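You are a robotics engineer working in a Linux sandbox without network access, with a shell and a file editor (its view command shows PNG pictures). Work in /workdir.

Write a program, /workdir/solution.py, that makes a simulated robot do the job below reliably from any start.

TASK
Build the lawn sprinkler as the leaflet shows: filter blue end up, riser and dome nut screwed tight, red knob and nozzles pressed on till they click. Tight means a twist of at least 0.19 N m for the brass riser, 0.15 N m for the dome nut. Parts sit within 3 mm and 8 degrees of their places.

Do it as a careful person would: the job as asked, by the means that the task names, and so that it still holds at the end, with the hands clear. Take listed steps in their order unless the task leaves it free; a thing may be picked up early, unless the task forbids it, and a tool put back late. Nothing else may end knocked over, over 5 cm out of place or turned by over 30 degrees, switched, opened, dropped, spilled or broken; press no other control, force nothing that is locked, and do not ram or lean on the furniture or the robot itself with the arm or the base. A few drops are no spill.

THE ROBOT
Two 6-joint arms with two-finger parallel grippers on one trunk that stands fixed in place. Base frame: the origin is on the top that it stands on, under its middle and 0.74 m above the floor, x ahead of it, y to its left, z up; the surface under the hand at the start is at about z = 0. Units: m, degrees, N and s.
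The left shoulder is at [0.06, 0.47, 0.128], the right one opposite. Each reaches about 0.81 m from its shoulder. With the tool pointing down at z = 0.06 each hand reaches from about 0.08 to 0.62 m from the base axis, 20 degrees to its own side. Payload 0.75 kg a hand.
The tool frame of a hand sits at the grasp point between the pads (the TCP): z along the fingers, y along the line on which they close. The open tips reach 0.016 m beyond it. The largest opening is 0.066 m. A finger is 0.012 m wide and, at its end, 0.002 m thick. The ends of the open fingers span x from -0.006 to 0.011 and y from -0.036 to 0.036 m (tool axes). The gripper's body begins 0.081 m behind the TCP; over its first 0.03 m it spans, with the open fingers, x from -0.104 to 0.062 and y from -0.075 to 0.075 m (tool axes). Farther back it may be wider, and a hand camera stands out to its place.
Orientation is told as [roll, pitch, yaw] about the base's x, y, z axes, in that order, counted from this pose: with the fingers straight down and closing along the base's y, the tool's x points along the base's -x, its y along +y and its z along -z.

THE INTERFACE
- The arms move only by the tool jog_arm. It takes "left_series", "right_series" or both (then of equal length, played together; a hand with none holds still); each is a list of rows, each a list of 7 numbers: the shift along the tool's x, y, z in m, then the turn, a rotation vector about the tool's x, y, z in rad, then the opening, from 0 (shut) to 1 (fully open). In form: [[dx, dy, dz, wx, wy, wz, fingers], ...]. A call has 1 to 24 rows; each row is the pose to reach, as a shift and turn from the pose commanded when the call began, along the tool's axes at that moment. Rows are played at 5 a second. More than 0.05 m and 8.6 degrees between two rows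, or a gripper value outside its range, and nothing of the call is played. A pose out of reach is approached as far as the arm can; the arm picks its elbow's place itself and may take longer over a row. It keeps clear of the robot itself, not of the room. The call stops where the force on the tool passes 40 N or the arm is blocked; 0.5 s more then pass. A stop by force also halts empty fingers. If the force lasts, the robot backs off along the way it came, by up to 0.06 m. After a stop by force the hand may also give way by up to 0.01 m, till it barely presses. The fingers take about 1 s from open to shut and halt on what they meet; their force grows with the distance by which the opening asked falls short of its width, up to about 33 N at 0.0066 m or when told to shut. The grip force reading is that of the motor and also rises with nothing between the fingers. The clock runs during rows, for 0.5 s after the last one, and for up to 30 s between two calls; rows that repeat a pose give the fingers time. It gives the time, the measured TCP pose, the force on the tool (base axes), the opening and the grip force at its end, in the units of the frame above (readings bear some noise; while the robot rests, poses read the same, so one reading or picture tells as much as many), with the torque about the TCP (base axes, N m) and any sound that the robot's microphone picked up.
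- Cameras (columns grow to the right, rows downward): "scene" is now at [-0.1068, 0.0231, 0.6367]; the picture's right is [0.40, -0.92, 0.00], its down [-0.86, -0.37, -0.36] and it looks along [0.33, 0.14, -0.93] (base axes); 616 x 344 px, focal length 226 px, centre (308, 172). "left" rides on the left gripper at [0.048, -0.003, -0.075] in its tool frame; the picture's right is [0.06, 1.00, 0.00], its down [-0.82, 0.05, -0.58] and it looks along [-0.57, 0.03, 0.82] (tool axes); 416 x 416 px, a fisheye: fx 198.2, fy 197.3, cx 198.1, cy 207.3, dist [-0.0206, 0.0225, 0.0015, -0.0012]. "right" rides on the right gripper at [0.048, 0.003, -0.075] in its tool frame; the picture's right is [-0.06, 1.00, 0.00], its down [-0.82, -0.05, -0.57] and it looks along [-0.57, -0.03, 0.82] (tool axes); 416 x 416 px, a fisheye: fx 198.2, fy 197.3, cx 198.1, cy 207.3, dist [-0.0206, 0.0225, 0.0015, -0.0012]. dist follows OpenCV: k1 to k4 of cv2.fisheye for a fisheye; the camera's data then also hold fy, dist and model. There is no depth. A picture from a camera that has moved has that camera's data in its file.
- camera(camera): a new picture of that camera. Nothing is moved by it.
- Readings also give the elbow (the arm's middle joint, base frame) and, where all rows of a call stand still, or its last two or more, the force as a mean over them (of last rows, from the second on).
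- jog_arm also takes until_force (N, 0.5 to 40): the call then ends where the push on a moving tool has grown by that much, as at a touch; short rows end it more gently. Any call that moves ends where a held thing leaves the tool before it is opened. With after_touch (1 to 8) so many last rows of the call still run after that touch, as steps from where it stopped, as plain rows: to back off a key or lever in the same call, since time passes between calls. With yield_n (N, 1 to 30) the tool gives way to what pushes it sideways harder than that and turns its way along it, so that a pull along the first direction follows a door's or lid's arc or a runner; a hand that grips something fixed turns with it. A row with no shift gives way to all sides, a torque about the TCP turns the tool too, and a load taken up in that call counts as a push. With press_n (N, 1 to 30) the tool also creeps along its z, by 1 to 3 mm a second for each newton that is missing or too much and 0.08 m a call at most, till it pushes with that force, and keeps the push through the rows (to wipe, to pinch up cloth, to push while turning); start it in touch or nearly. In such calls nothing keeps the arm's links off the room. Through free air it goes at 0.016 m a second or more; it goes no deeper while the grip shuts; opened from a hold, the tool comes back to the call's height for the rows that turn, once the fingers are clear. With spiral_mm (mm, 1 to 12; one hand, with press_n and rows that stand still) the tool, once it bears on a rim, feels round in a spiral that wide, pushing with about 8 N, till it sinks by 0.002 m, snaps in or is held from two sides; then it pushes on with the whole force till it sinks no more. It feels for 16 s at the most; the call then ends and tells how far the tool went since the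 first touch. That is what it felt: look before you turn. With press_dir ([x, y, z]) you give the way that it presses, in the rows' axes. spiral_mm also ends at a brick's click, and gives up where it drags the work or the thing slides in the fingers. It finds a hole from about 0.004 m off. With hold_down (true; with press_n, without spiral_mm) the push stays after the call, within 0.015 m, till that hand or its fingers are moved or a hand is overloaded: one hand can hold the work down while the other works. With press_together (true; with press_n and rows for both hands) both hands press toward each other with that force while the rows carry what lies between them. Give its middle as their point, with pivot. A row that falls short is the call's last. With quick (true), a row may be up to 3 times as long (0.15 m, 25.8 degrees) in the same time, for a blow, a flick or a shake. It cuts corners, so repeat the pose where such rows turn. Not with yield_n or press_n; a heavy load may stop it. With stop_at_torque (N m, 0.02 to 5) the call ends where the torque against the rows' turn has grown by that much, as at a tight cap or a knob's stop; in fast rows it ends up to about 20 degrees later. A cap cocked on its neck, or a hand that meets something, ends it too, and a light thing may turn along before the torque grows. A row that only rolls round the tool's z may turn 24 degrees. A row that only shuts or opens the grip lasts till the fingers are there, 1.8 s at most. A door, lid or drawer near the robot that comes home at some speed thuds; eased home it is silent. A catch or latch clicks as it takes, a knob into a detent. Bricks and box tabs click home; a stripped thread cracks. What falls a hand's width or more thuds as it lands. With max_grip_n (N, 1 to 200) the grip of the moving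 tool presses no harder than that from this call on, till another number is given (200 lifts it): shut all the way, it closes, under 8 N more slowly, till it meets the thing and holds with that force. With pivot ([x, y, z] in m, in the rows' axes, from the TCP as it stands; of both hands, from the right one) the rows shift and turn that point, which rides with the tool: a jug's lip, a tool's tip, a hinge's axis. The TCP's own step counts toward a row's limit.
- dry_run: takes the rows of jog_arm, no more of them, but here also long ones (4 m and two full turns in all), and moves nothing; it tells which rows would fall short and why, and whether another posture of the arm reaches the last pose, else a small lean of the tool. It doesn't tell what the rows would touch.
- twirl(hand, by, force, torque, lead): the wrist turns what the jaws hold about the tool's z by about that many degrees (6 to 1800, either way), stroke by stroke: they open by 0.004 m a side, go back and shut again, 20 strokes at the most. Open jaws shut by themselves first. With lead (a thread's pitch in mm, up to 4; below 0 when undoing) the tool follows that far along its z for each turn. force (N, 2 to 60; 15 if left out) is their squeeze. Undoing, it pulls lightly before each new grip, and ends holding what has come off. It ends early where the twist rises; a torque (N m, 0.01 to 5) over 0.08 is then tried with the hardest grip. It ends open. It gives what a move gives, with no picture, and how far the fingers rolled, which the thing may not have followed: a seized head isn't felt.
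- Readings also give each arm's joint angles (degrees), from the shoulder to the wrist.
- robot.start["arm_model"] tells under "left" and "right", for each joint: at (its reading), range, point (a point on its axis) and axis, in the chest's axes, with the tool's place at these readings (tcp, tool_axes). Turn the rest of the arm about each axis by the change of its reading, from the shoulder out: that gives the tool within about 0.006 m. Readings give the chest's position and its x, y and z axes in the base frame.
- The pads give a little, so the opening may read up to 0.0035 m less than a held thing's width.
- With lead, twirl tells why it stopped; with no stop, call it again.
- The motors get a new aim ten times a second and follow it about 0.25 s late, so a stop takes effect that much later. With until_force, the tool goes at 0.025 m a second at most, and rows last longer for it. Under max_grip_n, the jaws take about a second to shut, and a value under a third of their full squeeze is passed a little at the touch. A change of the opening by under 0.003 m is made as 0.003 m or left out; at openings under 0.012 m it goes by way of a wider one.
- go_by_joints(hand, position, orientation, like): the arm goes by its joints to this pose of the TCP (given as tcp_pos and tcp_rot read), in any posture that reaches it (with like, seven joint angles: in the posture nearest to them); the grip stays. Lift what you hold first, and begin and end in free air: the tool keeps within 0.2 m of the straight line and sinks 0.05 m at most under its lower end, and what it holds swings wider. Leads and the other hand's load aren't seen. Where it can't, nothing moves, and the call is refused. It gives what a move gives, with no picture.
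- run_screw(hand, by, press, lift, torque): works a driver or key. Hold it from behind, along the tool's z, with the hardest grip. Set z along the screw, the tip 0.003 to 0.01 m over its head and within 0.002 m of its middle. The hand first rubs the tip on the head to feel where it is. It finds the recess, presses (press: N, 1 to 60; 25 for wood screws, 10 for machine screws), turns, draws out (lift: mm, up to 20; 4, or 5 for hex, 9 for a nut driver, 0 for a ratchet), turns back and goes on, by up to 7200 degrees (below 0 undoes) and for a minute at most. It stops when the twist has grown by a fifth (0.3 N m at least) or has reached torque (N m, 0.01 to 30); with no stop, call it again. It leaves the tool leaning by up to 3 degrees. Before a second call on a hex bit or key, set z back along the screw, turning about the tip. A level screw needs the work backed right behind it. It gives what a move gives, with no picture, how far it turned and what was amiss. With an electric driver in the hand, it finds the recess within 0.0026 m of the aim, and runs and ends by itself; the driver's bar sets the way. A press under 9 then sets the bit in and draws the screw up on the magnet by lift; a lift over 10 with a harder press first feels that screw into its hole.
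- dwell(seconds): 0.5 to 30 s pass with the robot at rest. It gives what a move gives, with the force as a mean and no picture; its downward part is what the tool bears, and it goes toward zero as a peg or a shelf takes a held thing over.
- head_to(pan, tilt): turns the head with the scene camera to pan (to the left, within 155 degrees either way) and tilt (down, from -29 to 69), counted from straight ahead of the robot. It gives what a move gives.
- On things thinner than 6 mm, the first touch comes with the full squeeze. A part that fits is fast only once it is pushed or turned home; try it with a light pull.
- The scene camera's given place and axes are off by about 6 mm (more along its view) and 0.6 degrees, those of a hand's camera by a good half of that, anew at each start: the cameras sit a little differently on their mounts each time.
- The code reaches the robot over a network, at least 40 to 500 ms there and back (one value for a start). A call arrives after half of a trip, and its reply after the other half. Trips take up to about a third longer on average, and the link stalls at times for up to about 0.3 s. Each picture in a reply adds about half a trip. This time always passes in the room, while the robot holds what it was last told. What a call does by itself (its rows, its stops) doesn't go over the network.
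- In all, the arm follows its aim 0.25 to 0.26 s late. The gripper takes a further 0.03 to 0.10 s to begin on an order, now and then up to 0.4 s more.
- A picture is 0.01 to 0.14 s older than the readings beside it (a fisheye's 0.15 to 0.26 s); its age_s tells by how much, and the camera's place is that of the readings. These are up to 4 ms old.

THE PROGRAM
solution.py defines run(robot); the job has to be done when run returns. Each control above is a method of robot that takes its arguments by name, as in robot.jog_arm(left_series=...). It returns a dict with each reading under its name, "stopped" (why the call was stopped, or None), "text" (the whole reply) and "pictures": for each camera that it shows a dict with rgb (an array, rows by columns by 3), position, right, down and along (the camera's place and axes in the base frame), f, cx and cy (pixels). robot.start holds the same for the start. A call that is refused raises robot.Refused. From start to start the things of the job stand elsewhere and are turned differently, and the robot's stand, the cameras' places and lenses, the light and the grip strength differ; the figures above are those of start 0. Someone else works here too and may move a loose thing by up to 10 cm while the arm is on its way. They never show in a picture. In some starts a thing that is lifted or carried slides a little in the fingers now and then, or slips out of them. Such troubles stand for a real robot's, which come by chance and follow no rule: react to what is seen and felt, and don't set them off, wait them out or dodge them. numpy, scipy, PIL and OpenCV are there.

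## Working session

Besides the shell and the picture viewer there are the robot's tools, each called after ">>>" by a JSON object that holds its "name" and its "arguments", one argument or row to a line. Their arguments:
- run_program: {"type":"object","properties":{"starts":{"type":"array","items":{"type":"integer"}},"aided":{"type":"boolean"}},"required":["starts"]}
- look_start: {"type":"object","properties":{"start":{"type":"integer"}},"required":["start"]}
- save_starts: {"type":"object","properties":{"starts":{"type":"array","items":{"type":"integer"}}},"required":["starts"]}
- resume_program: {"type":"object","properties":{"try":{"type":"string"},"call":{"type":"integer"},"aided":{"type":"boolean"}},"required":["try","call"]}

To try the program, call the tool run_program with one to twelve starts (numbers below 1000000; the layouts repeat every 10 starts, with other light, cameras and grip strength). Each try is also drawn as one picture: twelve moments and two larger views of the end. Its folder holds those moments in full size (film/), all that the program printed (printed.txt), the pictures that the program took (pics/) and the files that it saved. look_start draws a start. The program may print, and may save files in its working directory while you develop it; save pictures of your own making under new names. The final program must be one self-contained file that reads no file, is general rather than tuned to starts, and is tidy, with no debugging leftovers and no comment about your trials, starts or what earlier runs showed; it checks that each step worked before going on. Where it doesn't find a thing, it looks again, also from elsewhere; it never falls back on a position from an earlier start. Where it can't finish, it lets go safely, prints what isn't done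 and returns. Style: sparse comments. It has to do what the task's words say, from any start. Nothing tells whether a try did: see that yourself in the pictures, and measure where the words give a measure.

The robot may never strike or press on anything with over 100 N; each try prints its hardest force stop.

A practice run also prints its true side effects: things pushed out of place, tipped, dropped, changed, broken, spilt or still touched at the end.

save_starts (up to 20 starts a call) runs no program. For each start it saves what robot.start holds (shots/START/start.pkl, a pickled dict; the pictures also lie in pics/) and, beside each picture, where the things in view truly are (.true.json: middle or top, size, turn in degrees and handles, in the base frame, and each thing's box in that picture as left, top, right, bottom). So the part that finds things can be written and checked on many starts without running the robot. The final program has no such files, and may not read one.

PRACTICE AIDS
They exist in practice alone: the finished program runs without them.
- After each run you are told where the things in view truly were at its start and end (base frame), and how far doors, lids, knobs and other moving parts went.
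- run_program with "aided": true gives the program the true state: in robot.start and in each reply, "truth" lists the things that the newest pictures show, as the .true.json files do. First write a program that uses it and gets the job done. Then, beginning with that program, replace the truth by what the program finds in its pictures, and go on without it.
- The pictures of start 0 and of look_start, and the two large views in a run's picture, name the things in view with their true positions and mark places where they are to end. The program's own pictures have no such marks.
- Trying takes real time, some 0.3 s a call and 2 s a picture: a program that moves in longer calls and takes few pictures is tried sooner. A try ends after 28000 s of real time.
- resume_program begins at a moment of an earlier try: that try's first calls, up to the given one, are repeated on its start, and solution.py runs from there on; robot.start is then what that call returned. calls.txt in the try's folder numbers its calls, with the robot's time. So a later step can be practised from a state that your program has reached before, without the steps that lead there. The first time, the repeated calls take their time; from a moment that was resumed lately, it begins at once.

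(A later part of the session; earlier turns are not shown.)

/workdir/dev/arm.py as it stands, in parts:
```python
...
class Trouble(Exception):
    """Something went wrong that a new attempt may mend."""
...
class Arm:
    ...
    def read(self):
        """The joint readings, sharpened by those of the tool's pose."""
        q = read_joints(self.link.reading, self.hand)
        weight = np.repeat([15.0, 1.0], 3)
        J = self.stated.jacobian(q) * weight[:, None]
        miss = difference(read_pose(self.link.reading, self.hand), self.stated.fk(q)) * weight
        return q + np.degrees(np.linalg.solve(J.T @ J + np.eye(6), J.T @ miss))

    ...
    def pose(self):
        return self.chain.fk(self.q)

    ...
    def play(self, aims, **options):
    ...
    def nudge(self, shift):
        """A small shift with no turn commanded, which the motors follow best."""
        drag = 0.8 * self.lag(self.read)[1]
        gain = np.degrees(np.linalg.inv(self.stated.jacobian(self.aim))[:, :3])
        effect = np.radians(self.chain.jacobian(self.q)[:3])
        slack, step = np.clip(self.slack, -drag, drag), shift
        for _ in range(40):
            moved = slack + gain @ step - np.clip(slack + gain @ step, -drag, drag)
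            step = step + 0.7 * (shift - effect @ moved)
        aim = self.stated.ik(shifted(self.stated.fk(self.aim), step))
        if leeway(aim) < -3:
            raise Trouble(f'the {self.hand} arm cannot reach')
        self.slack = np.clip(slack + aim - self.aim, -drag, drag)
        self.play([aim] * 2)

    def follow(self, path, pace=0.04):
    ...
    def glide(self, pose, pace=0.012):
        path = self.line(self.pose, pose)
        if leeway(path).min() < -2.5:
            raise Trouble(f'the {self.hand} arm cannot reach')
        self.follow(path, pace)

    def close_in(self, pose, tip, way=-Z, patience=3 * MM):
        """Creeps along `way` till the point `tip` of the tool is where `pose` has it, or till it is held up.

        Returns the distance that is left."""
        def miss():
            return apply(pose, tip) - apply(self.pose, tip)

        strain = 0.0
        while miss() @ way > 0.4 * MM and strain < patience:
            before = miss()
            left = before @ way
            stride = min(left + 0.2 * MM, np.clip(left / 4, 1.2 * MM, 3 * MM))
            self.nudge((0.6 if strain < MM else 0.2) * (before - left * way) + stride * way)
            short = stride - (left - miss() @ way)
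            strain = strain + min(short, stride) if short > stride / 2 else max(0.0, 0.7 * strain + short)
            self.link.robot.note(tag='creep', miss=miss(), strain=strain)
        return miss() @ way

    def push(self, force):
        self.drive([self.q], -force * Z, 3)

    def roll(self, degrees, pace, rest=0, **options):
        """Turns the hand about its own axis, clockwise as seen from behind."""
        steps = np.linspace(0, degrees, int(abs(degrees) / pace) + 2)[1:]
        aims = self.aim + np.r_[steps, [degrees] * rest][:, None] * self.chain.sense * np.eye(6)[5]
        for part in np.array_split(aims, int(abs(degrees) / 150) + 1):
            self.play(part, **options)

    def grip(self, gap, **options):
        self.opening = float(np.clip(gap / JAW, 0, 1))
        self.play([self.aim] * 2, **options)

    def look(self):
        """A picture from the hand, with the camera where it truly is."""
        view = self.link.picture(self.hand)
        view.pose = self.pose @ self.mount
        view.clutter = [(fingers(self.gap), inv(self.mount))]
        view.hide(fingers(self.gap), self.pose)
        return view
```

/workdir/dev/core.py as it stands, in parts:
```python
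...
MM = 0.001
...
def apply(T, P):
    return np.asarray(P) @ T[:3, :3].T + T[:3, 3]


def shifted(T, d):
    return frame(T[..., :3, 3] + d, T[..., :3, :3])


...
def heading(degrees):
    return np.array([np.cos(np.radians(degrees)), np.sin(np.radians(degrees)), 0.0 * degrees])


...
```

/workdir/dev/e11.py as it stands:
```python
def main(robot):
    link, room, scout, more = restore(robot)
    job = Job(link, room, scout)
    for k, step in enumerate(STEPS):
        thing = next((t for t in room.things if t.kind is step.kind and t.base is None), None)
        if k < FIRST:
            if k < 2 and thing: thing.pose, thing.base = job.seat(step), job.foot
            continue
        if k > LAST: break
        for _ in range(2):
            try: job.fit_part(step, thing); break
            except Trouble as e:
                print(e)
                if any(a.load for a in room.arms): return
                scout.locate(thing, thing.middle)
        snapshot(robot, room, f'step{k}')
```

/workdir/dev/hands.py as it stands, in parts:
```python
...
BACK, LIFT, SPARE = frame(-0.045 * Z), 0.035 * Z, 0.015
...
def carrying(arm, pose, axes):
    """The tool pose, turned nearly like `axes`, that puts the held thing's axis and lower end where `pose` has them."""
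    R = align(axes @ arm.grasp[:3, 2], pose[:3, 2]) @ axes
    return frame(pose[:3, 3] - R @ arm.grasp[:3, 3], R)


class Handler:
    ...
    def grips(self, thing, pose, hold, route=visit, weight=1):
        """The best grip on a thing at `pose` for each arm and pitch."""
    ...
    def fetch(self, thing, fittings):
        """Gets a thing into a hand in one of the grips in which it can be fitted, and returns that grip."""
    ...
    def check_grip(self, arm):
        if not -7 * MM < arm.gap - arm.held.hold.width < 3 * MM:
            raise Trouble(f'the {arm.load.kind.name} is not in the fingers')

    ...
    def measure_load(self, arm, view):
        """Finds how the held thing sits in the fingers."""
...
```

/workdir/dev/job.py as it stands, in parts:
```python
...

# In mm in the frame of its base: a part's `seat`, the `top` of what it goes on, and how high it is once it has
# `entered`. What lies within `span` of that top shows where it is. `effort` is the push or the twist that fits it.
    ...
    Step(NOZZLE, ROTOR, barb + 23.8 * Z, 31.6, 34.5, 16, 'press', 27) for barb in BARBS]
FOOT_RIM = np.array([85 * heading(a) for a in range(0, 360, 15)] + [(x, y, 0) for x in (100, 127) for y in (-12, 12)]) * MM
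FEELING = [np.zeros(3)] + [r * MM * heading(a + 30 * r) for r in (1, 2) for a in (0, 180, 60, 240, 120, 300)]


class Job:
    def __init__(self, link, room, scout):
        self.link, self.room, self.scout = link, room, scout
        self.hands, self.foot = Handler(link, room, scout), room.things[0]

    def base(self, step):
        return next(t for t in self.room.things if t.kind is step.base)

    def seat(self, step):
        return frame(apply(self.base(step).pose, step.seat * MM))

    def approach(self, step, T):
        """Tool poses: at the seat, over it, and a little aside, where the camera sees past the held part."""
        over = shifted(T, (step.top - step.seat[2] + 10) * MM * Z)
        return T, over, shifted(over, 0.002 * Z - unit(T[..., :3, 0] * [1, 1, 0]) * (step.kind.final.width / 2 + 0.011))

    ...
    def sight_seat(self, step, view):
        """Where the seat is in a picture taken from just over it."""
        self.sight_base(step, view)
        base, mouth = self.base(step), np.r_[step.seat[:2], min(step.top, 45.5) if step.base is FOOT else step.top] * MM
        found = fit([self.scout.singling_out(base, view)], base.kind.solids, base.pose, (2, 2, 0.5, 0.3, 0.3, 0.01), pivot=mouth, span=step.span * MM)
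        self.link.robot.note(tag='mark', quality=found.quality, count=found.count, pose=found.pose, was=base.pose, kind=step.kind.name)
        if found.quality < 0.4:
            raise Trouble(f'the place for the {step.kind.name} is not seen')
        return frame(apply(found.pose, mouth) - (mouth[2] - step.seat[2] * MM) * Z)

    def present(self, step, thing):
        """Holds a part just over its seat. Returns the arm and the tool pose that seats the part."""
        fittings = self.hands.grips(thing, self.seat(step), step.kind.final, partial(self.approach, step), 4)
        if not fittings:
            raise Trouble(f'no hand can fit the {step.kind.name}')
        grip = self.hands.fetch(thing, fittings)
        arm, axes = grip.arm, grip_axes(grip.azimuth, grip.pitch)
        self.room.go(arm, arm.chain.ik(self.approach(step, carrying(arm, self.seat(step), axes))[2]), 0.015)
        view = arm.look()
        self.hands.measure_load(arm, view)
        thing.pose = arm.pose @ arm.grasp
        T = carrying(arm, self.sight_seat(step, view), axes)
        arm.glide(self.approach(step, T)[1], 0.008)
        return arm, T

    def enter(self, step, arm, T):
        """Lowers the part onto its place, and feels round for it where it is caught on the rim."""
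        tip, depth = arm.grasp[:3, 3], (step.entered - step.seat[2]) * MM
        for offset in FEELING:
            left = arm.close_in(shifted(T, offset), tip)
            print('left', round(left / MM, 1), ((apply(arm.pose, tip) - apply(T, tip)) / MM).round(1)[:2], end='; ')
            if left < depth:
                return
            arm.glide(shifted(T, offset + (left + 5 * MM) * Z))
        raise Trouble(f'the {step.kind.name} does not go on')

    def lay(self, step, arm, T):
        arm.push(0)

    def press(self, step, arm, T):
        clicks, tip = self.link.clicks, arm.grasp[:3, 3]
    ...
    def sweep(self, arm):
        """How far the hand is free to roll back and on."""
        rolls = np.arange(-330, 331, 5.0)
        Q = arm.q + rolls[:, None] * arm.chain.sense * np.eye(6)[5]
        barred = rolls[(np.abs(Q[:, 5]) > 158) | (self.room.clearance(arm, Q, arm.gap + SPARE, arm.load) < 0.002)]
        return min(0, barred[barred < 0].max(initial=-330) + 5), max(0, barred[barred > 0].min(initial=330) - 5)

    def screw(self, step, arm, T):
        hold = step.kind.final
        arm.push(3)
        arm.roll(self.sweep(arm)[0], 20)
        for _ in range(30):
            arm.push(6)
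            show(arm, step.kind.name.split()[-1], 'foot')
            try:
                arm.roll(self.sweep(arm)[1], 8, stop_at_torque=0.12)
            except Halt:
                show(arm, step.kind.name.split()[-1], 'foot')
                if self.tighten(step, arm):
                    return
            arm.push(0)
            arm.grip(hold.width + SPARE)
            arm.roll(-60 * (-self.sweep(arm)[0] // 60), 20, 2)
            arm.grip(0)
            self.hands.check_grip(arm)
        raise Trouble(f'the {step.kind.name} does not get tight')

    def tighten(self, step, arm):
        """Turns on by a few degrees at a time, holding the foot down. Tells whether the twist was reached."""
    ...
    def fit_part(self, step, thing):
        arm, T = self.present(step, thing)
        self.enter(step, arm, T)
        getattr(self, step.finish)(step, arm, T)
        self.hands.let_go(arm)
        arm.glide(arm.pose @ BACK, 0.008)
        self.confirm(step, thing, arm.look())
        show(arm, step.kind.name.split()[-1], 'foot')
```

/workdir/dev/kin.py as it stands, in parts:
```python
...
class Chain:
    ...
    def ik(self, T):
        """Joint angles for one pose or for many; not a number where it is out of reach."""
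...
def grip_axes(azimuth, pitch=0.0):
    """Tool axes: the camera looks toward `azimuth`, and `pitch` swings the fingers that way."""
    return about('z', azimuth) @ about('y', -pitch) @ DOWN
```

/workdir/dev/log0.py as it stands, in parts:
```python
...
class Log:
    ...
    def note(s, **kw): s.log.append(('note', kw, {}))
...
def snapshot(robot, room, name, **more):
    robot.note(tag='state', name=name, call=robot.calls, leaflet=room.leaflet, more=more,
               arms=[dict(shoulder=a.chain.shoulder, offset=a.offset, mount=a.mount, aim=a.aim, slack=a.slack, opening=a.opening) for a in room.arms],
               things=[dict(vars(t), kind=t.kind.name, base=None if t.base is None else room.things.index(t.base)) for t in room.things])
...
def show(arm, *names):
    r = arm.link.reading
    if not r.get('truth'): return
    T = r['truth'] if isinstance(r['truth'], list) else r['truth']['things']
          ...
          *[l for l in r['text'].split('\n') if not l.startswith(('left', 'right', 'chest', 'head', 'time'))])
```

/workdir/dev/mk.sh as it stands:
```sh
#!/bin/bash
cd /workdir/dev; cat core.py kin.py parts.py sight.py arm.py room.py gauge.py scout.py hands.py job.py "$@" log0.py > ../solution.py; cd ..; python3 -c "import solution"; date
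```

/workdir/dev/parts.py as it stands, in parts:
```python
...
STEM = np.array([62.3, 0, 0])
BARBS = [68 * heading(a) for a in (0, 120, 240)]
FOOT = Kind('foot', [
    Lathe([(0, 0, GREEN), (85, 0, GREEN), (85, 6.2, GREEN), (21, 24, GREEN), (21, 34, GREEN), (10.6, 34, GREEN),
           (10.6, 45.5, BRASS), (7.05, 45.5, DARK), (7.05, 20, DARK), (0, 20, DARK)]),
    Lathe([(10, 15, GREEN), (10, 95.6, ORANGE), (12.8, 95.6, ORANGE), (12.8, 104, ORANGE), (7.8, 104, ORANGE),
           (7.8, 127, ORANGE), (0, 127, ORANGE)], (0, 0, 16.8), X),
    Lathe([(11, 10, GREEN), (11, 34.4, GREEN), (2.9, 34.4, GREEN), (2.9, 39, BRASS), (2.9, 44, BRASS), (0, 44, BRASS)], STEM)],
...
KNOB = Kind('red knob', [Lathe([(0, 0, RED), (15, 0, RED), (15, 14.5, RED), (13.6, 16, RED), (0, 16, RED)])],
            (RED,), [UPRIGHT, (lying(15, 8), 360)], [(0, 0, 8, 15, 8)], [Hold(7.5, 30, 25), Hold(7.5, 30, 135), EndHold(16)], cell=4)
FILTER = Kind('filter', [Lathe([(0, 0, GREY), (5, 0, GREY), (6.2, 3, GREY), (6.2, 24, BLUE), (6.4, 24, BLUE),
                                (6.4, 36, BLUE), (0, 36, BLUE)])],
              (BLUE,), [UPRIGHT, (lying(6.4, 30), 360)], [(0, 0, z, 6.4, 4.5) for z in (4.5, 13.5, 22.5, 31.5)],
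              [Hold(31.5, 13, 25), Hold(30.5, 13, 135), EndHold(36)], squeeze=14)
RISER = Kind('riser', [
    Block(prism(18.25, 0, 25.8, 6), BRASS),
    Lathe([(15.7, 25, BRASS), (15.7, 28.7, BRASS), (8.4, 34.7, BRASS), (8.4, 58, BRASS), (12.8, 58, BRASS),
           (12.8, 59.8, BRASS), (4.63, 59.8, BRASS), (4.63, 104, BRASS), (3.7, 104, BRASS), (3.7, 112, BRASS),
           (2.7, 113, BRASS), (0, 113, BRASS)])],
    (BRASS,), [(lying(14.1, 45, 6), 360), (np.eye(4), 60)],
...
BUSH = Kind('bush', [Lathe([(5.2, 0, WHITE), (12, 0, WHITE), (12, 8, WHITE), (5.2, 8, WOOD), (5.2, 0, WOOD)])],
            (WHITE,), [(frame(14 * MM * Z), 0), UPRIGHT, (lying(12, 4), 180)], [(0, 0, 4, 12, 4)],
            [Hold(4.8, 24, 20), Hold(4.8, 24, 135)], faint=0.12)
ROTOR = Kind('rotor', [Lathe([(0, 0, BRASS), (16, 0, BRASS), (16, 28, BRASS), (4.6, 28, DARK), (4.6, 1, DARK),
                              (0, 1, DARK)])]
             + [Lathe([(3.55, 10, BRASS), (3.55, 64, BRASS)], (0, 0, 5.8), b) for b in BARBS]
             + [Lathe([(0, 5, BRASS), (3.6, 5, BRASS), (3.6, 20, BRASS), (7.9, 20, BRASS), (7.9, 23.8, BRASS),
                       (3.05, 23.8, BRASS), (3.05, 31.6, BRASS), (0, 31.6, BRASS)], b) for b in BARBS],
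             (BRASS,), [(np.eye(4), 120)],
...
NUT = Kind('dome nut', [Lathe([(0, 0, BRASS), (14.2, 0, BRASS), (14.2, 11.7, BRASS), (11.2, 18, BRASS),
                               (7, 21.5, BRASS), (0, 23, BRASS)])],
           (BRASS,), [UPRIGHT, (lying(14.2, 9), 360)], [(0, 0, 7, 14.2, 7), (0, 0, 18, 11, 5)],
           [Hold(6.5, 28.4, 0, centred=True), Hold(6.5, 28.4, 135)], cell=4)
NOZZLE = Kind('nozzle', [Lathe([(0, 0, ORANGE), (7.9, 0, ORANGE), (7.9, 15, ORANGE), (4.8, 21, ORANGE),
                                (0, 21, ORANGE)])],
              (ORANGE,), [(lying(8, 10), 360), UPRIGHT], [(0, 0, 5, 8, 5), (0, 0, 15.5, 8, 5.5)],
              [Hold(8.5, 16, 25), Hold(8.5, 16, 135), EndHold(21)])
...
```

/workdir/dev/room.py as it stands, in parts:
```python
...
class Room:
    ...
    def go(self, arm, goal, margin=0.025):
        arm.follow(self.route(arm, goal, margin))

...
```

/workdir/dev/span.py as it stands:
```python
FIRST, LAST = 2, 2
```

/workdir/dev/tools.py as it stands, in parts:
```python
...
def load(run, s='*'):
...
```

```bash
cd /workdir/dev; export PYTHONPATH=$PYTHONPATH:.; cat > tr.py <<'E'
from tools import *
import sys
L = load(int(sys.argv[1]), sys.argv[2]); hand = sys.argv[3]; names = sys.argv[4].split(','); lo, hi = map(int, sys.argv[5:7]); c = 0
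for i, (n, kw, r) in enumerate(L):
    if n == 'note' or n == 'camera' or not (lo % len(L) <= i <= hi % len(L)): continue
    T = r.get('truth') or []; T = T if isinstance(T, list) else T['things']; rows = kw.get(hand + '_series', [])
    print(i, n[:3], len(rows), *[(*(np.array(t['centre']) * 1000).round().astype(int).tolist(), int(t['yaw']), t['tilt']) for n in names for t in T if n in t['name'] and (len(sys.argv) < 8 or t['centre'][2] > 0.02)], (np.array(r[hand + '_tcp_pos']) * 1000).round(1), r[hand + '_joint angles'][6], r[hand + '_wrist_force'], r[hand + '_moment'][2], r[hand + '_finger_gap'], r['stopped'] or '', *[l for l in r['text'].split('\n') if 'heard' in l])
E
python3 tr.py 25 11 left riser,foot,leaflet 100 150; python3 notes.py 25 11 inhand,foot,mark
```

```text
101 jog 2 (380, 241, 57, 61, 0) (347, 125, 23, 134, 0) (227, 300, 133, 58, 0) [380.3 240.3  34.9] -56.3 [0.1, -0.1, 5.7] 0.01 0.0317 
102 jog 8 (379, 241, 88, 61, 0) (347, 125, 23, 134, 0) (227, 300, 133, 58, 0) [379.4 240.8  66.6] -56.3 [-0.4, 0.6, -4.6] 0.02 0.0317 
103 jog 21 (387, 124, 123, -179, 2) (347, 125, 23, 134, 0) (227, 300, 133, 58, 0) [386.7 123.3 102.4] 75.3 [-3.5, 3.9, -2.0] -0.03 0.0317 
108 jog 7 (365, 111, 122, -180, 1) (347, 125, 23, 134, 0) (227, 300, 133, 58, 0) [365.2 110.2 101. ] 78.2 [4.5, -4.6, -1.2] -0.04 0.0317 
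109 jog 2 (365, 111, 118, -180, 1) (347, 125, 23, 134, 0) (227, 300, 133, 58, 0) [364.6 110.6  97.5] 78.3 [3.6, -3.6, -2.5] -0.07 0.0317 
111 jog 2 (363, 109, 116, -180, 1) (347, 125, 23, 134, 0) (227, 300, 133, 58, 0) [363.3 108.2  95.6] 78.6 [3.0, -2.9, -1.6] -0.04 0.0317 
113 jog 2 (363, 110, 113, -180, 1) (347, 125, 23, 134, 0) (227, 300, 133, 58, 0) [362.7 108.8  91.6] 78.6 [2.5, -3.4, -1.0] 0.03 0.0317 
115 jog 2 (362, 110, 109, -180, 1) (347, 125, 23, 134, 0) (227, 300, 133, 58, 0) [362.4 109.1  88.2] 78.6 [2.2, -3.1, -0.3] 0.01 0.0317 
117 jog 2 (363, 110, 107, -180, 1) (347, 125, 23, 134, 0) (227, 300, 133, 58, 0) [362.6 108.8  86.4] 78.6 [1.8, -1.5, -0.8] 0.02 0.0317 
119 jog 2 (363, 110, 106, -180, 1) (347, 125, 23, 134, 0) (227, 300, 133, 58, 0) [362.8 108.7  85.1] 78.6 [0.5, -1.9, -1.0] 0.0 0.0317 
121 jog 2 (362, 110, 103, -180, 1) (347, 125, 23, 134, 0) (227, 300, 133, 58, 0) [362.3 109.2  82.5] 78.6 [1.1, -0.3, 0.4] -0.02 0.0317 
123 jog 2 (363, 110, 103, -180, 1) (347, 125, 23, 134, 0) (227, 300, 133, 58, 0) [362.7 108.7  82.1] 78.6 [0.6, -1.0, 7.8] 0.04 0.0317 
125 jog 3 (362, 111, 104, -180, 2) (347, 125, 23, 134, 0) (227, 300, 133, 58, 0) [361.7 109.9  83.6] 78.5 [-3.5, 3.9, -2.9] 0.0 0.0317 
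126 jog 2 (363, 110, 102, -180, 2) (347, 125, 23, 134, 0) (227, 300, 133, 58, 0) [363.4 109.6  80.9] 78.2 [-3.3, 4.8, -2.2] 0.02 0.0317 
128 jog 2 (364, 110, 100, -180, 1) (347, 125, 23, 134, 0) (227, 300, 133, 58, 0) [364.  108.8  78.9] 78.2 [1.3, -1.4, -0.8] 0.01 0.0317 
130 jog 2 (364, 110, 98, -180, 2) (348, 125, 23, 134, 0) (227, 300, 133, 58, 0) [363.6 108.9  77.2] 78.2 [-0.9, -1.1, -0.4] 0.0 0.0317 
132 jog 2 (362, 109, 96, -180, 0) (348, 124, 23, 134, 0) (227, 300, 133, 58, 0) [363.  108.8  75.4] 78.2 [-2.4, 0.1, 0.7] 0.0 0.0317 
134 jog 2 (362, 109, 96, -180, 0) (348, 124, 23, 134, 0) (227, 300, 133, 58, 0) [363.  108.9  75.3] 78.2 [-1.9, 0.9, 5.4] 0.06 0.0317 
136 jog 2 (362, 109, 96, -180, 0) (348, 124, 23, 134, 0) (227, 300, 133, 58, 0) [363.  108.9  75.3] 78.2 [-2.7, 0.9, 7.3] 0.07 0.0317 
138 jog 4 (362, 109, 96, -180, 0) (348, 124, 23, 134, 0) (227, 300, 133, 58, 0) [363.  108.9  75.3] 78.2 [0.2, -1.7, 7.8] 0.05 0.0317 
139 jog 4 (348, 103, 99, -161, 2) (329, 117, 27, 149, 2) (220, 304, 133, 57, 0) [350.3  93.8  78.8] 151.2 [-5.8, -0.9, 9.7] -0.62 0.0301 
140 jog 4 (347, 102, 100, -160, 3) (328, 116, 28, 150, 3) (220, 304, 133, 57, 0) [348.3  90.8  79.5] 150.5 [-1.6, 2.4, 9.2] -0.25 0.0267 
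141 jog 13 (350, 96, 103, 144, 5) (341, 111, 29, 136, 5) (220, 304, 133, 57, 0) [338.1  88.9  82. ] 73.0 [1.9, 0.6, -0.9] -0.11 0.0192 stopped in row 11 (left hand): the torque grew by the amount asked; the commanded pose is now the measured one
142 go_ 0 (350, 96, 102, 144, 5) (341, 111, 28, 137, 5) (220, 304, 133, 57, 0) [338.1  89.2  81.9] 73.1 [1.9, 0.0, -3.4] 0.03 0.0189 
143 jog 4 (351, 97, 102, 145, 5) (341, 111, 28, 137, 4) (220, 304, 133, 57, 0) [338.9  90.3  81.2] 73.2 [4.3, -1.8, 11.6] -0.05 0.0189 
144 jog 4 (351, 98, 102, 142, 4) (341, 112, 28, 137, 4) (220, 304, 133, 57, 0) [338.5  91.5  81.6] 69.7 [4.4, -3.5, 16.9] 0.03 0.0189 
145 jog 4 (351, 98, 102, 139, 4) (341, 112, 28, 137, 4) (220, 304, 133, 57, 0) [338.2  92.2  81.5] 67.3 [2.5, 1.1, 14.7] 0.02 0.0189 
146 jog 4 (351, 97, 102, 136, 4) (341, 111, 28, 136, 4) (220, 304, 133, 57, 0) [337.7  92.2  81.5] 64.0 [3.7, -2.6, 16.7] 0.01 0.0189 
147 jog 4 (351, 97, 102, 134, 5) (341, 110, 28, 135, 4) (220, 304, 133, 57, 0) [337.3  92.6  81.7] 61.3 [3.6, -2.2, 16.9] 0.02 0.0189 
148 jog 4 (350, 97, 102, 131, 5) (341, 110, 28, 135, 5) (220, 304, 133, 57, 0) [336.9  92.8  81.7] 58.7 [3.1, -1.5, 18.2] 0.09 0.0187 
149 jog 4 (350, 97, 102, 130, 5) (341, 110, 28, 135, 5) (220, 304, 133, 57, 0) [336.6  93.   81.6] 57.0 [1.2, -0.2, 18.2] 0.07 0.0187 
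150 jog 4 (350, 96, 102, 128, 5) (341, 109, 28, 134, 5) (220, 304, 133, 57, 0) [336.2  93.3  81.7] 54.9 [0.0, 0.7, 18.0] 0.05 0.0186 
26 inhand riser [0.94 0.93] 214 wide 0.1 0.0 -0.8 -0.4 0.9 -0.4 near 0.1 0.0 -0.7 -0.4 0.6 -0.4
68 inhand riser [0.7 0.7] 276 wide 1.1 0.1 -0.3 0.2 2.6 -1.7 near 1.0 0.1 -0.3 0.1 2.4 -1.6
105 inhand riser [0.71 0.71] 337 wide 0.7 0.0 1.4 -0.3 0.2 -0.5 near 0.7 0.0 1.3 -0.3 0.2 -0.5
106 foot  q0.86 s0.00 n228 -0.5 -0.2 -0.1 0.0 -0.3 -0.2
107 mark riser q0.85 s0.00 n43 -0.2 -0.0 0.2 -0.0 -0.0 0.0
177 foot  q0.79 s0.00 n208 -9.7 -24.8 -0.1 0.1 -0.0 -7.1
178 mark confirm riser q0.78 s0.90 n193 0.2 -0.4 5.6 -0.6 -1.1 29.3
```

```bash
cd /workdir/dev; export PYTHONPATH=$PYTHONPATH:.; cat > ed.py <<'E'
def sub(f, a, b, n=1):
    s = open(f).read(); assert a in s, (f, a); open(f, 'w').write(s.replace(a, b, n))
def between(f, a, b, new):
    """replaces from the start of a up to the start of b"""
    s = open(f).read(); i = s.index(a); j = s.index(b, i + 1) if b else len(s); open(f, 'w').write(s[:i] + new + s[j:])
E
python3 - <<'E'
from ed import *
sub('arm.py', '''    def close_in(self''', '''    def hover(self, pose, tip):
        """Brings the point `tip` of the tool to where `pose` has it, within a fraction of a millimetre across."""
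        for _ in range(9):
            miss = apply(pose, tip) - apply(self.pose, tip)
            self.link.robot.note(tag='creep', miss=miss, strain=-1)
            if np.linalg.norm(miss / [0.4, 0.4, 1.3]) < MM:
                return
            self.nudge(miss * [0.7, 0.7, 0.9])

    def close_in(self''')
between('job.py', '# In mm in the frame', 'FOOT_RIM', '''# Heights are in mm in the frame of a part's base: of its `seat`, of the `mouth` that it has to find, of where it has
# surely `entered`, and of where it is clear `over` all. What lies within `span` of the mouth shows where that is.
# `effort` is the push or the twist that fits the part.
Step = namedtuple('Step', 'kind base seat mouth entered over span finish effort')
STEPS = [Step(KNOB, FOOT, STEM + 36 * Z, 44, 47, 54, 12, 'press', 30),
         Step(FILTER, FOOT, 22 * Z, 45.5, 38, 55, 14, 'lay', 0),
         Step(RISER, FOOT, 34 * Z, 45.5, 42.5, 66, 18, 'screw', 0.38),
         Step(BUSH, RISER, 60 * Z, 113, 98, 122, 25, 'lay', 0),
         Step(ROTOR, RISER, 68 * Z, 113, 98, 122, 25, 'lay', 0),
         Step(BUSH, ROTOR, 28 * Z, 45, 33, 54, 30, 'lay', 0),
         Step(NUT, RISER, 104 * Z, 113, 111, 122, 12, 'screw', 0.32)] + [
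    Step(NOZZLE, ROTOR, barb + 23.8 * Z, 31.6, 34.5, 41, 16, 'press', 27) for barb in BARBS]
''')
sub('job.py', "(step.top - step.seat[2] + 10) * MM", "(step.over - step.seat[2]) * MM")
sub('job.py', "min(step.top, 45.5) if step.base is FOOT else step.top]", "step.mouth]")
sub('job.py', '''            left = arm.close_in(shifted(T, offset), tip)
''', '''            arm.hover(shifted(T, offset + (step.mouth - step.seat[2] + 3) * MM * Z), tip)
            left = arm.close_in(shifted(T, offset), tip)
''')
sub('job.py', '''            arm.glide(shifted(T, offset + (left + 5 * MM) * Z))
''', '''            arm.nudge(4 * MM * Z)
''')
sub('job.py', '''        arm.push(3)
        arm.roll(self.sweep(arm)[0], 20)
''', '')
sub('job.py', '''            arm.push(0)
            arm.grip(hold.width + SPARE)
''', '''            self.hands.check_grip(arm)
            arm.push(0)
            arm.grip(hold.width + SPARE)
''')
sub('job.py', "for _ in range(40):\n            if self.sweep", "for _ in range(25):\n            if self.sweep")
sub('job.py', '''        self.enter(step, arm, T)
''', '''        self.enter(step, arm, T)
        snapshot(self.link.robot, self.room, 'entered', hand=arm.hand, grasp=arm.grasp, T=T)
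''')
E
./mk.sh state.py span.py e11.py
```

```text
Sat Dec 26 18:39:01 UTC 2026
```

>>> {"name": "resume_program", "arguments": {
  "try": "022_start11",
  "call": 212,
  "aided": true
}}

```text
start 11: the program ran to its end; ended at 825 s after 210 calls; force stops 0; side effects: none; picture: runs/026_start11/film.png
truly, at the start (base frame, m): sprinkler foot middle [0.347, 0.125, 0.023], turned 134.0 degrees; water filter middle [0.439, -0.097, 0.018], turned 47.0 degrees; nylon bush middle [0.17, -0.082, 0.018], turned 35.0 degrees; nylon bush middle [0.211, -0.054, 0.018], turned 35.0 degrees; sprinkler rotor middle [0.52, 0.339, 0.016], turned 32.0 degrees; brass riser middle [0.547, 0.035, 0.013], turned -88.0 degrees; spray nozzle middle [0.483, 0.183, 0.008], turned 161.0 degrees; spray nozzle middle [0.479, -0.01, 0.008], turned 53.0 degrees; spray nozzle middle [0.596, 0.22, 0.008], turned 158.0 degrees; dome nut middle [0.419, -0.041, 0.012], turned -31.0 degrees; flow knob middle [0.387, -0.13, 0.008], turned -137.0 degrees; leaflet middle [0.227, 0.3, 0.133], turned 58.0 degrees; parts board middle [0.213, -0.052, 0.01], turned 35.0 degrees
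truly, at the end (base frame, m): sprinkler foot middle [0.344, 0.127, 0.023], turned 132.0 degrees; nylon bush middle [0.17, -0.082, 0.018], turned 35.0 degrees; nylon bush middle [0.211, -0.054, 0.018], turned 35.0 degrees; sprinkler rotor middle [0.52, 0.339, 0.016], turned 32.0 degrees; brass riser middle [0.358, 0.112, 0.091], turned -178.0 degrees; spray nozzle middle [0.479, -0.01, 0.008], turned 53.0 degrees; spray nozzle middle [0.596, 0.22, 0.008], turned 158.0 degrees; dome nut middle [0.419, -0.041, 0.012], turned -31.0 degrees; flow knob middle [0.316, 0.158, 0.044], turned 121.0 degrees; leaflet middle [0.224, 0.303, 0.133], turned 58.0 degrees; parts board middle [0.213, -0.052, 0.01], turned 35.0 degrees
take riser left 110.0 1.8; set [39. 24.] ; take riser left -45.0 1.9; set [38. 24.] up; take riser left 0.0 0.4; left 15.3 [-0.2 -2.3]; left 14.5 [-0.6  0.4]; left 8.6 [0.7 2.1]; left 15.7 [-1.7 -0.3]; left 15.6 [-1.4 -1.9]; left 14.8 [-3.5 -1.5]; left 15.0 [9.1 2. ]; left 8.1 [1.1 1.6]; (362, 111, 96, -179, 0) (347, 126, 23, 134, 0) q78 z77.2 F12.5 M-0.01
(362, 111, 95, 4, 0) (347, 126, 23, 134, 0) q143 z74.0 F12.6 M0.00
(361, 111, 94, 65, 0) (347, 126, 23, 133, 0) q143 z71.4 F12.0 M0.04
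(361, 111, 93, -175, 0) (346, 126, 23, 133, 0) q144 z69.9 F10.2 M0.03
(358, 110, 91, -54, 0) (344, 126, 23, 131, 0) q144 z69.6 F13.2 M0.04
(358, 112, 91, -176, 0) (344, 127, 23, 132, 0) q22 z68.8 F-1.1 M-0.03
(358, 112, 91, -178, 0) (344, 127, 23, 132, 0) q19 z68.7 F11.1 M0.39
(358, 112, 91, -178, 0) (344, 127, 23, 132, 0) q19 z113.4 F-1.0 M-0.03
```

```bash
cd /workdir/dev; export PYTHONPATH=$PYTHONPATH:.; python3 notes.py 26 11 inhand,foot,mark,creep 100 400 | cut -c1-900; python3 tr.py 26 11 left riser,foot 106 150 | cut -c1-150
```

```text
104 inhand riser [0.7 0.7] 338 wide -0.2 0.1 -0.2 -0.1 -1.3 -1.2 near -0.2 0.1 -0.2 -0.1 -1.2 -1.0
105 foot  q0.87 s0.00 n228 -0.6 -0.3 -0.2 0.0 -0.2 -0.1
106 mark riser q0.90 s0.00 n42 -0.1 -0.0 0.2 0.0 -0.0 0.0
289 creep -1.2,-1.0,-15.1 | -0.4,-1.7,0.3 | -0.2,-0.6,-4.4 | -0.5,2.4,-2.2 | -0.2,2.6,-2.1 | -0.2,2.6,-2.1 | 0.4,2.1,-2.0 | 0.9,1.4,-2.0 | 1.0,1.3,-2.1 | 0.8,1.6,-16.1 | 0.2,2.3,-15.3 | 1.2,2.8,-0.7 | 1.3,2.6,-0.8 | 1.3,2.4,-0.7 | 1.4,2.2,-0.6 | 1.4,2.0,-0.7 | 1.5,0.9,-0.8 | 1.6,0.8,-0.9 | 1.5,0.7,-0.9 | 1.7,0.3,0.0 | 1.5,0.1,-14.5 | -0.3,-0.8,-0.1 | -2.0,-1.0,5.9 | -1.4,-2.6,5.8 | -1.5,-3.8,0.5 | -1.5,-3.8,0.4 | -1.3,-3.8,2.5 | -1.3,-3.8,2.6 | -2.4,-3.3,-0.0 | -2.3,-2.4,-0.4 | -1.8,-2.2,-11.5 | -1.6,-2.6,-8.7 | -1.6,-2.6,-8.7 | -1.6,-2.6,-8.6 | -0.7,-1.2,5.9 | -0.6,-1.1,3.8 | -0.6,-0.6,1.8 | 2.6,3.7,-1.9 | 1.0,4.4,-0.9 | 1.2,4.3,-1.0 | 2.1,1.9,-0.9 | 2.0,1.7,-1.0 | 1.8,1.5,-1.1 | 1.7,1.3,-15.7 | -3.1,-7.7,-1.5 | -4.1,-5.1,-1.0 | -4.1,-5.0,-1.0 | -3.0,-0.2,-0.8 | -1.7,1.8,-0.8 | -1.5,1.8,-0.9 | -1.5,1.8,-0.9 | 0.4,1.3,-1.0 | 1.0,1.3,-0.8 | 1.4,0.9,-15.6 | 3.4,-0.3,-0.9 | 3.3,-0.2,-0.9 | 
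339 foot  q0.85 s0.00 n204 -3.9 3.0 0.1 0.0 -0.1 -1.2
340 mark confirm riser q0.79 s0.90 n217 -0.1 -0.2 1.4 -0.5 -1.5 0.3
107 jog 7 (365, 111, 120, -179, 2) (347, 125, 23, 134, 0) [363.8 109.4  98.3] 77.5 [3.8, -4.6, -2.7] -0.05 0.0317 
109 jog 2 (363, 112, 105, -179, 2) (347, 125, 23, 134, 0) [362.6 110.5  82.9] 77.5 [2.4, -2.7, -1.7] 0.0 0.0317 
111 jog 2 (363, 111, 110, -179, 2) (347, 125, 23, 134, 0) [362.5 109.3  87.6] 77.6 [-4.1, 3.5, -2.8] -0.04 0.0317 
113 jog 2 (362, 107, 103, -180, 1) (347, 125, 23, 134, 0) [362.5 106.7  85.4] 77.7 [0.8, -1.1, -0.1] -0.03 0.0317 
115 jog 2 (361, 107, 103, -180, 1) (347, 125, 23, 134, 0) [362.2 106.5  85.3] 77.7 [1.9, -3.2, 6.1] 0.02 0.0317 
117 jog 2 (361, 107, 103, -180, 1) (347, 125, 23, 134, 0) [362.1 106.6  85.3] 77.7 [3.1, -5.4, 5.2] 0.02 0.0317 
119 jog 2 (360, 108, 103, -180, 1) (347, 125, 23, 134, 0) [361.5 107.1  85.2] 77.6 [4.5, -6.2, 3.6] 0.04 0.0317 
121 jog 2 (360, 108, 103, -180, 1) (347, 125, 23, 134, 0) [360.9 107.9  85.2] 77.5 [3.7, -6.1, 4.9] -0.01 0.0317 
123 jog 2 (359, 109, 103, -180, 2) (347, 125, 23, 134, 0) [360.7 108.2  85.3] 77.3 [2.6, -5.1, 6.0] 0.04 0.0317 
125 jog 2 (359, 109, 103, -180, 2) (347, 125, 23, 134, 0) [360.7 108.3  85.3] 77.2 [2.7, -3.8, 8.8] 0.02 0.0317 
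126 jog 2 (360, 108, 103, 180, 1) (347, 125, 23, 134, 0) [360.8 108.1  84.8] 77.1 [-0.1, -3.6, 12.5] 0.03 0.0317 
128 jog 2 (360, 107, 103, -180, 0) (347, 125, 23, 134, 0) [361.1 107.8  84. ] 77.0 [0.2, -3.0, 15.5] 0.07 0.0317 
130 jog 2 (360, 107, 103, 180, 1) (347, 125, 23, 134, 0) [361.2 107.6  83.9] 77.0 [-2.1, -0.2, 6.3] 0.0 0.0317 
132 jog 2 (360, 107, 103, 180, 1) (347, 125, 23, 134, 0) [361.1 107.8  84. ] 76.9 [2.0, -6.2, 5.8] -0.04 0.0317 
134 jog 2 (360, 107, 103, 180, 1) (347, 125, 23, 134, 0) [361.1 107.9  83.9] 76.7 [1.1, -5.9, 5.0] 0.0 0.0317 
136 jog 2 (360, 108, 102, 179, 1) (347, 125, 23, 134, 0) [361.  108.2  83.8] 76.4 [2.7, -6.8, 6.7] 0.01 0.0317 
138 jog 2 (360, 108, 102, 179, 1) (347, 125, 23, 134, 0) [361.1 108.5  83.9] 76.1 [1.7, -7.4, 7.6] 0.04 0.0317 
140 jog 2 (360, 109, 103, 179, 1) (347, 125, 23, 134, 0) [361.  109.6  84. ] 75.8 [1.4, -8.2, 8.1] 0.0 0.0317 
142 jog 2 (360, 109, 103, 179, 1) (347, 125, 23, 134, 0) [360.9 109.8  84.1] 75.7 [1.6, -7.2, 9.2] 0.04 0.0317 
144 jog 2 (360, 109, 103, 179, 1) (347, 125, 23, 134, 0) [361.  110.   84.1] 75.5 [-1.0, -6.6, 13.1] 0.07 0.0317 
146 jog 2 (358, 110, 102, 179, 2) (347, 125, 23, 134, 0) [360.8 110.5  83.1] 75.4 [-3.0, -4.3, 13.4] -0.02 0.0317 
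148 jog 2 (359, 110, 102, 179, 2) (347, 125, 23, 134, 0) [360.9 110.6  83.1] 75.3 [-6.2, -1.3, 13.1] 0.02 0.0315 
149 jog 2 (359, 110, 102, 179, 2) (347, 125, 23, 134, 0) [361.  110.7  83.1] 75.2 [-6.4, 0.3, 20.1] 0.07 0.0315 
```

```bash
cd /workdir/dev; export PYTHONPATH=$PYTHONPATH:.; python3 - <<'E'
from ed import *
sub('arm.py', '''        self.slack = np.clip(slack + aim - self.aim, -drag, drag)
        self.play([aim] * 2)
''', '''        slack += aim - self.aim + self.read
        self.play([aim] * 2)
        self.slack = np.clip(slack - self.read, -drag, drag)
''')
between('arm.py', '    def hover(self', '    def close_in(self', '''    def hover(self, pose, tip):
        """Comes down till the point `tip` of the tool is where `pose` has it, with hardly any error across."""
        stuck = 0
        for _ in range(14):
            miss = apply(pose, tip) - apply(self.pose, tip)
            self.link.robot.note(tag='creep', miss=miss, strain=-1)
            if np.linalg.norm(miss[:2]) < 0.4 * MM and miss[2] > -MM or stuck > 1:
                return
            height, drop = self.pose[2, 3], np.clip(-miss[2], 0, 3 * MM)
            self.nudge(0.7 * miss * [1, 1, 0] - drop * Z)
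            stuck = stuck + 1 if height - self.pose[2, 3] < 0.3 * drop - 0.2 * MM else 0

''')
between('job.py', '    def present(self', '    def lay(self', '''    def present(self, step, thing):
        """Holds a part beside its seat. Returns the arm and the tool's axes for fitting it."""
        fittings = self.hands.grips(thing, self.seat(step), step.kind.final, partial(self.approach, step), 4)
        if not fittings:
            raise Trouble(f'no hand can fit the {step.kind.name}')
        grip = self.hands.fetch(thing, fittings)
        arm, axes = grip.arm, grip_axes(grip.azimuth, grip.pitch)
        self.room.go(arm, arm.chain.ik(self.approach(step, carrying(arm, self.seat(step), axes))[2]), 0.015)
        return arm, axes

    def enter(self, step, arm, axes):
        """Sights the seat and lowers the part onto it; where it is caught on the rim, again and a little aside."""
        for offset in FEELING:
            view = arm.look()
            self.hands.measure_load(arm, view)
            arm.load.pose, tip = arm.pose @ arm.grasp, arm.grasp[:3, 3]
            T = shifted(carrying(arm, self.sight_seat(step, view), axes), offset)
            _, over, aside = self.approach(step, T)
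            arm.glide(over, 0.008)
            arm.hover(shifted(T, (step.mouth - step.seat[2] + 3) * MM * Z), tip)
            left = arm.close_in(T, tip)
            print('left', round(left / MM, 1), ((apply(arm.pose, tip) - apply(T, tip)) / MM).round(1)[:2], end='; ')
            if left < (step.entered - step.seat[2]) * MM:
                return T
            arm.glide(shifted(over, 3 * MM * Z), 0.008)
            arm.glide(aside, 0.008)
        raise Trouble(f'the {step.kind.name} does not go on')

''')
sub('job.py', '''        arm, T = self.present(step, thing)
        self.enter(step, arm, T)
''', '''        arm, axes = self.present(step, thing)
        T = self.enter(step, arm, axes)
''')
between('job.py', 'FEELING =', '\n\nclass Job', "FEELING = [0 * X] * 2 + [MM * heading(a) for a in (0, 180, 90, 270)]\n")
sub('job.py', '''            arm.push(6)
            show(arm, step.kind.name.split()[-1], 'foot')
''', '''            arm.push(6)
''')
E
python3 tr.py 26 11 left riser,foot 326 336 | cut -c1-200; echo "FIRST, LAST = 2, 9" > span.py; ./mk.sh state.py span.py e11.py
```

```text
326 jog 6 (359, 110, 91, -53, 0) (345, 126, 23, 131, 0) [357.6 108.8  69.3] 68.5 [0.3, -0.7, 0.2] -0.01 0.0467 
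327 jog 6 (359, 110, 91, -53, 0) (345, 126, 23, 131, 0) [355.2 105.6  69.1] 143.7 [0.0, -2.7, 2.4] -0.05 0.0467 
328 jog 2 (358, 110, 91, -54, 0) (344, 126, 23, 131, 0) [358.6 106.5  69.3] 144.0 [3.8, -7.0, 3.7] -0.01 0.0317 
329 jog 4 (358, 110, 91, -54, 0) (344, 126, 23, 131, 0) [358.6 106.5  69.2] 144.0 [2.5, -4.9, 13.2] 0.05 0.0317 
330 jog 13 (358, 110, 91, -155, 0) (344, 126, 23, 131, 0) [356.4 110.1  68.3] 41.7 [1.9, 0.6, 13.7] 0.13 0.0318 
331 jog 13 (358, 112, 91, -176, 0) (344, 127, 23, 132, 0) [358.  112.1  68.4] 22.2 [0.9, -0.3, -2.0] -0.39 0.0318 stopped in row 4 (left hand): the torque grew by the amount asked; the commanded pose 
332 go_ 0 (358, 112, 91, -176, 0) (344, 127, 23, 132, 0) [358.  112.1  68.4] 22.3 [0.1, 1.0, -1.1] -0.04 0.0317 
333 jog 4 (358, 112, 91, -176, 0) (344, 127, 23, 132, 0) [358.1 112.1  68.3] 22.3 [0.2, -0.1, 9.8] -0.02 0.0317 
334 jog 5 (358, 112, 91, -178, 0) (344, 127, 23, 132, 0) [358.2 112.   68.3] 19.3 [0.9, -0.8, 11.1] 0.38 0.0317 
335 jog 4 (358, 112, 91, -178, 0) (344, 127, 23, 132, 0) [358.2 111.9  68.4] 19.3 [0.3, 0.3, -0.6] 0.06 0.0317 
336 jog 2 (358, 112, 91, -178, 0) (344, 127, 23, 132, 0) [358.4 111.4  68.2] 19.3 [0.9, -1.5, 0.6] 0.02 0.0437 
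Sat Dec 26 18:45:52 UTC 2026
```

>>> {"name": "resume_program", "arguments": {
  "try": "022_start11",
  "call": 212,
  "aided": true
}}

```text
start 11: the program ran to its end; ended at 850 s after 209 calls; force stops 0; side effects: sp bush1 is still touched; picture: runs/027_start11/film.png
truly, at the start (base frame, m): sprinkler foot middle [0.347, 0.125, 0.023], turned 134.0 degrees; water filter middle [0.439, -0.097, 0.018], turned 47.0 degrees; nylon bush middle [0.17, -0.082, 0.018], turned 35.0 degrees; nylon bush middle [0.211, -0.054, 0.018], turned 35.0 degrees; sprinkler rotor middle [0.52, 0.339, 0.016], turned 32.0 degrees; brass riser middle [0.547, 0.035, 0.013], turned -88.0 degrees; spray nozzle middle [0.483, 0.183, 0.008], turned 161.0 degrees; spray nozzle middle [0.479, -0.01, 0.008], turned 53.0 degrees; spray nozzle middle [0.596, 0.22, 0.008], turned 158.0 degrees; dome nut middle [0.419, -0.041, 0.012], turned -31.0 degrees; flow knob middle [0.387, -0.13, 0.008], turned -137.0 degrees; leaflet middle [0.227, 0.3, 0.133], turned 58.0 degrees; parts board middle [0.213, -0.052, 0.01], turned 35.0 degrees
truly, at the end (base frame, m): sprinkler foot middle [0.337, 0.122, 0.023], turned 122.0 degrees; nylon bush middle [0.17, -0.082, 0.018], turned 35.0 degrees; nylon bush middle [0.367, 0.12, 0.163], turned 18.0 degrees; sprinkler rotor middle [0.52, 0.339, 0.016], turned 32.0 degrees; brass riser middle [0.348, 0.104, 0.091], turned 176.0 degrees; spray nozzle middle [0.483, 0.183, 0.008], turned 161.0 degrees; spray nozzle middle [0.479, -0.01, 0.008], turned 53.0 degrees; dome nut middle [0.419, -0.041, 0.012], turned -31.0 degrees; flow knob middle [0.315, 0.157, 0.044], turned 110.0 degrees; leaflet middle [0.226, 0.301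, 0.133], turned 58.0 degrees; parts board middle [0.213, -0.052, 0.01], turned 35.0 degrees
take riser left 110.0 1.8; set [39. 24.] ; take riser left -45.0 1.9; set [38. 24.] up; take riser left 0.0 0.4; left 15.1 [ 1.8 -2.7]; left 12.1 [ 1.5 -2.1]; left 11.8 [ 1.4 -1.5]; left 5.1 [ 1.2 -0.6]; (348, 104, 91, -174, 0) (337, 122, 23, 122, 0) q85 z68.8 F0.2 M-0.01
(348, 104, 91, -177, 0) (337, 122, 23, 122, 0) q82 z68.6 F14.9 M0.26
(348, 104, 91, -178, 0) (337, 122, 23, 122, 0) q80 z68.6 F14.6 M0.32
(348, 104, 91, -180, 0) (337, 122, 23, 122, 0) q79 z68.6 F13.9 M0.31
(348, 104, 91, 180, 0) (337, 122, 23, 122, 0) q78 z68.6 F13.7 M0.30
(348, 104, 91, 179, 0) (337, 122, 23, 122, 0) q77 z68.6 F12.8 M0.33
(348, 104, 91, 178, 0) (337, 122, 23, 122, 0) q76 z68.6 F11.7 M0.36
(348, 104, 91, 177, 0) (337, 122, 23, 122, 0) q75 z68.5 F11.3 M0.37
(348, 104, 91, 176, 0) (337, 122, 23, 122, 0) q74 z68.4 F12.1 M0.38
(348, 104, 91, 176, 0) (337, 122, 23, 122, 0) q74 z114.0 F-1.3 M-0.03
take bush left -10.0 1.5; the place for the bush is not seen
```

```bash
cd /workdir/dev; export PYTHONPATH=$PYTHONPATH:.; python3 notes.py 27 11 inhand,foot,mark,creep,refresh 95 400 | cut -c1-500 | grep -v "^... foot"; python3 - <<'E'
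from tools import *
L = load(27, 11)
for i, (n, kw, r) in enumerate(L):
    if n == 'jog_arm' and 'left_series' in kw and 200 < i < 262:
        rows = np.array(kw['left_series'])
        if abs(rows[-1, 5]) > 0.3 or len(rows) == 4: print(i, len(rows), round(rows[-1, 6], 1), np.delete(r['left_joint angles'], 2), (np.array(r['left_tcp_pos']) * 1000).round(1))
E
```

```text
95 refresh riser q0.75 s0.91 n277 0.3 0.3 -0.0 -0.0 -0.0 3.2
107 creep -0.6,-0.8,-4.6 | 0.1,-1.0,-2.9 | 1.3,-1.8,0.8
107 inhand riser [0.6  0.71] 310 wide -4.5 0.2 1.5 -0.8 -8.0 -1.7 near 0.7 0.0 0.3 -0.7 -1.5 -1.7
109 mark riser q0.90 s0.00 n41 -0.3 -0.1 0.5 0.0 -0.0 0.0
141 creep -1.8,-1.6,-14.9 | -0.2,0.8,-12.5 | 0.6,-0.0,-8.9 | 1.1,-0.9,-4.5 | 1.0,-0.9,-0.2 | 1.7,-1.4,0.1 | 1.4,-1.2,-0.9 | 1.5,-0.9,-0.1 | 0.4,0.4,0.3 | 0.3,0.6,0.2 | 0.3,0.6,0.2 | 0.0,0.7,-0.4 | -0.1,0.8,-0.5 | -1.8,2.7,-15.1
141 inhand riser [0.71 0.71] 354 wide 0.1 -0.1 -0.1 0.1 0.1 -0.2 near 0.1 -0.1 -0.1 0.1 0.1 -0.2
143 mark riser q0.89 s0.00 n42 -0.2 -0.1 0.4 0.0 -0.0 0.0
169 creep -1.7,-1.2,-14.8 | 0.2,-0.6,-11.8 | 0.2,-0.3,-7.9 | 1.3,-0.9,-3.8 | 1.4,-1.0,1.5 | 2.4,-2.4,1.5 | 1.2,-0.7,-0.4 | 0.6,0.2,-1.2 | -1.3,2.3,-15.5 | -1.3,2.1,-12.3 | -1.5,2.1,-12.1
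169 inhand riser [0.71 0.7 ] 344 wide -0.1 0.0 0.1 0.0 -0.1 -0.9 near -0.1 0.0 0.0 0.0 -0.1 -0.9
171 mark riser q0.85 s0.00 n43 -0.2 -0.0 0.4 -0.0 -0.0 -0.0
203 creep -0.4,-0.3,-14.3 | -0.4,0.2,-12.3 | 0.6,-0.0,-8.6 | -0.0,0.5,-6.4 | 0.9,-0.6,-1.9 | 1.0,-1.0,1.9 | 1.9,-1.9,2.2 | 1.4,-1.2,0.4 | 0.7,-0.7,0.6 | 0.0,0.4,0.9 | 0.5,-0.2,0.8 | 0.2,0.1,1.0 | -1.7,1.6,-12.9 | -1.4,1.5,-11.8
203 inhand riser [0.72 0.72] 346 wide -0.0 0.0 -0.0 -0.0 -0.0 -0.1 near -0.0 0.0 -0.0 -0.0 -0.0 -0.1
205 mark riser q0.82 s0.00 n45 -0.2 -0.1 0.3 0.0 -0.0 0.0
247 creep -0.7,-3.0,-15.4 | -0.7,-1.1,-12.7 | -1.1,0.4,-10.6 | 0.6,1.8,-7.9 | 0.9,1.5,-5.3 | 0.6,1.8,-4.3 | 1.4,0.6,-0.6 | 2.8,-1.2,2.0 | 1.0,0.6,2.7 | 0.8,0.7,2.7 | -0.7,0.5,2.6 | -0.4,0.1,2.7 | -0.4,0.1,2.7 | -0.5,-0.1,2.7 | -0.8,0.4,-10.7 | -1.1,0.6,-7.9 | -1.1,0.5,-5.3 | -1.1,0.5,-5.2 | -1.1,0.5,-5.2 | -1.2,0.6,-5.1
310 mark confirm riser q0.78 s0.90 n206 0.1 0.2 1.4 0.7 -1.5 -1.2
314 refresh bush q1.00 s0.84 n28 -0.8 -0.2 -0.2 0.0 -0.0 -0.0
318 refresh bush q0.99 s0.87 n33 0.3 -0.0 -0.5 0.0 0.0 -0.0
330 creep -1.0,-1.0,-4.0 | 0.7,-2.5,-0.1 | 0.8,-1.3,0.8
330 inhand bush [0.42 0.42] 106 wide -1.1 -0.1 1.6 -0.0 -0.6 -0.0 near -0.7 -0.2 0.5 -0.1 -0.8 -0.3
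332 mark bush q0.00 s0.00 n0 0.0 0.0 0.0 0.0 0.0 0.0
248 4 0.0 [49.9 25.  84.8  0.8 68.1 77.5] [361.  108.7  73.8]
249 15 0.0 [ 49.7  24.8  84.6   1.1  69.3 -39.3] [359.9 111.4  76. ]
250 15 0.0 [  50.2   25.2   84.7    0.7   68.2 -156.5] [359.4 107.4  73. ]
251 4 0.0 [  50.2   25.1   84.8    0.6   68.1 -156.7] [359.4 107.4  73. ]
253 6 0.7 [ 50.7  25.1  85.    0.8  68.1 -44.6] [354.6 105.1  71.6]
254 6 0.7 [50.6 25.1 85.1  0.5 68.1 68.1] [356.4 106.5  71.6]
255 6 0.7 [ 51.   25.1  85.    0.9  68.  143.1] [353.  103.   71.8]
257 4 0.0 [ 50.6  25.   84.9   0.4  67.6 143.6] [358.2 104.8  72.7]
258 13 0.0 [50.5 25.  85.1  0.9 68.5 41.7] [355.3 108.   71.9]
259 13 0.0 [ 50.5  24.8  85.1   0.2  68.6 -60.9] [356.7 108.6  73.9]
260 12 0.0 [  50.6   25.1   85.2    0.3   67.7 -155.5] [357.2 106.2  71.4]
261 4 0.0 [  50.6   25.1   85.1    0.3   67.7 -155.6] [357.2 106.2  71.4]
```

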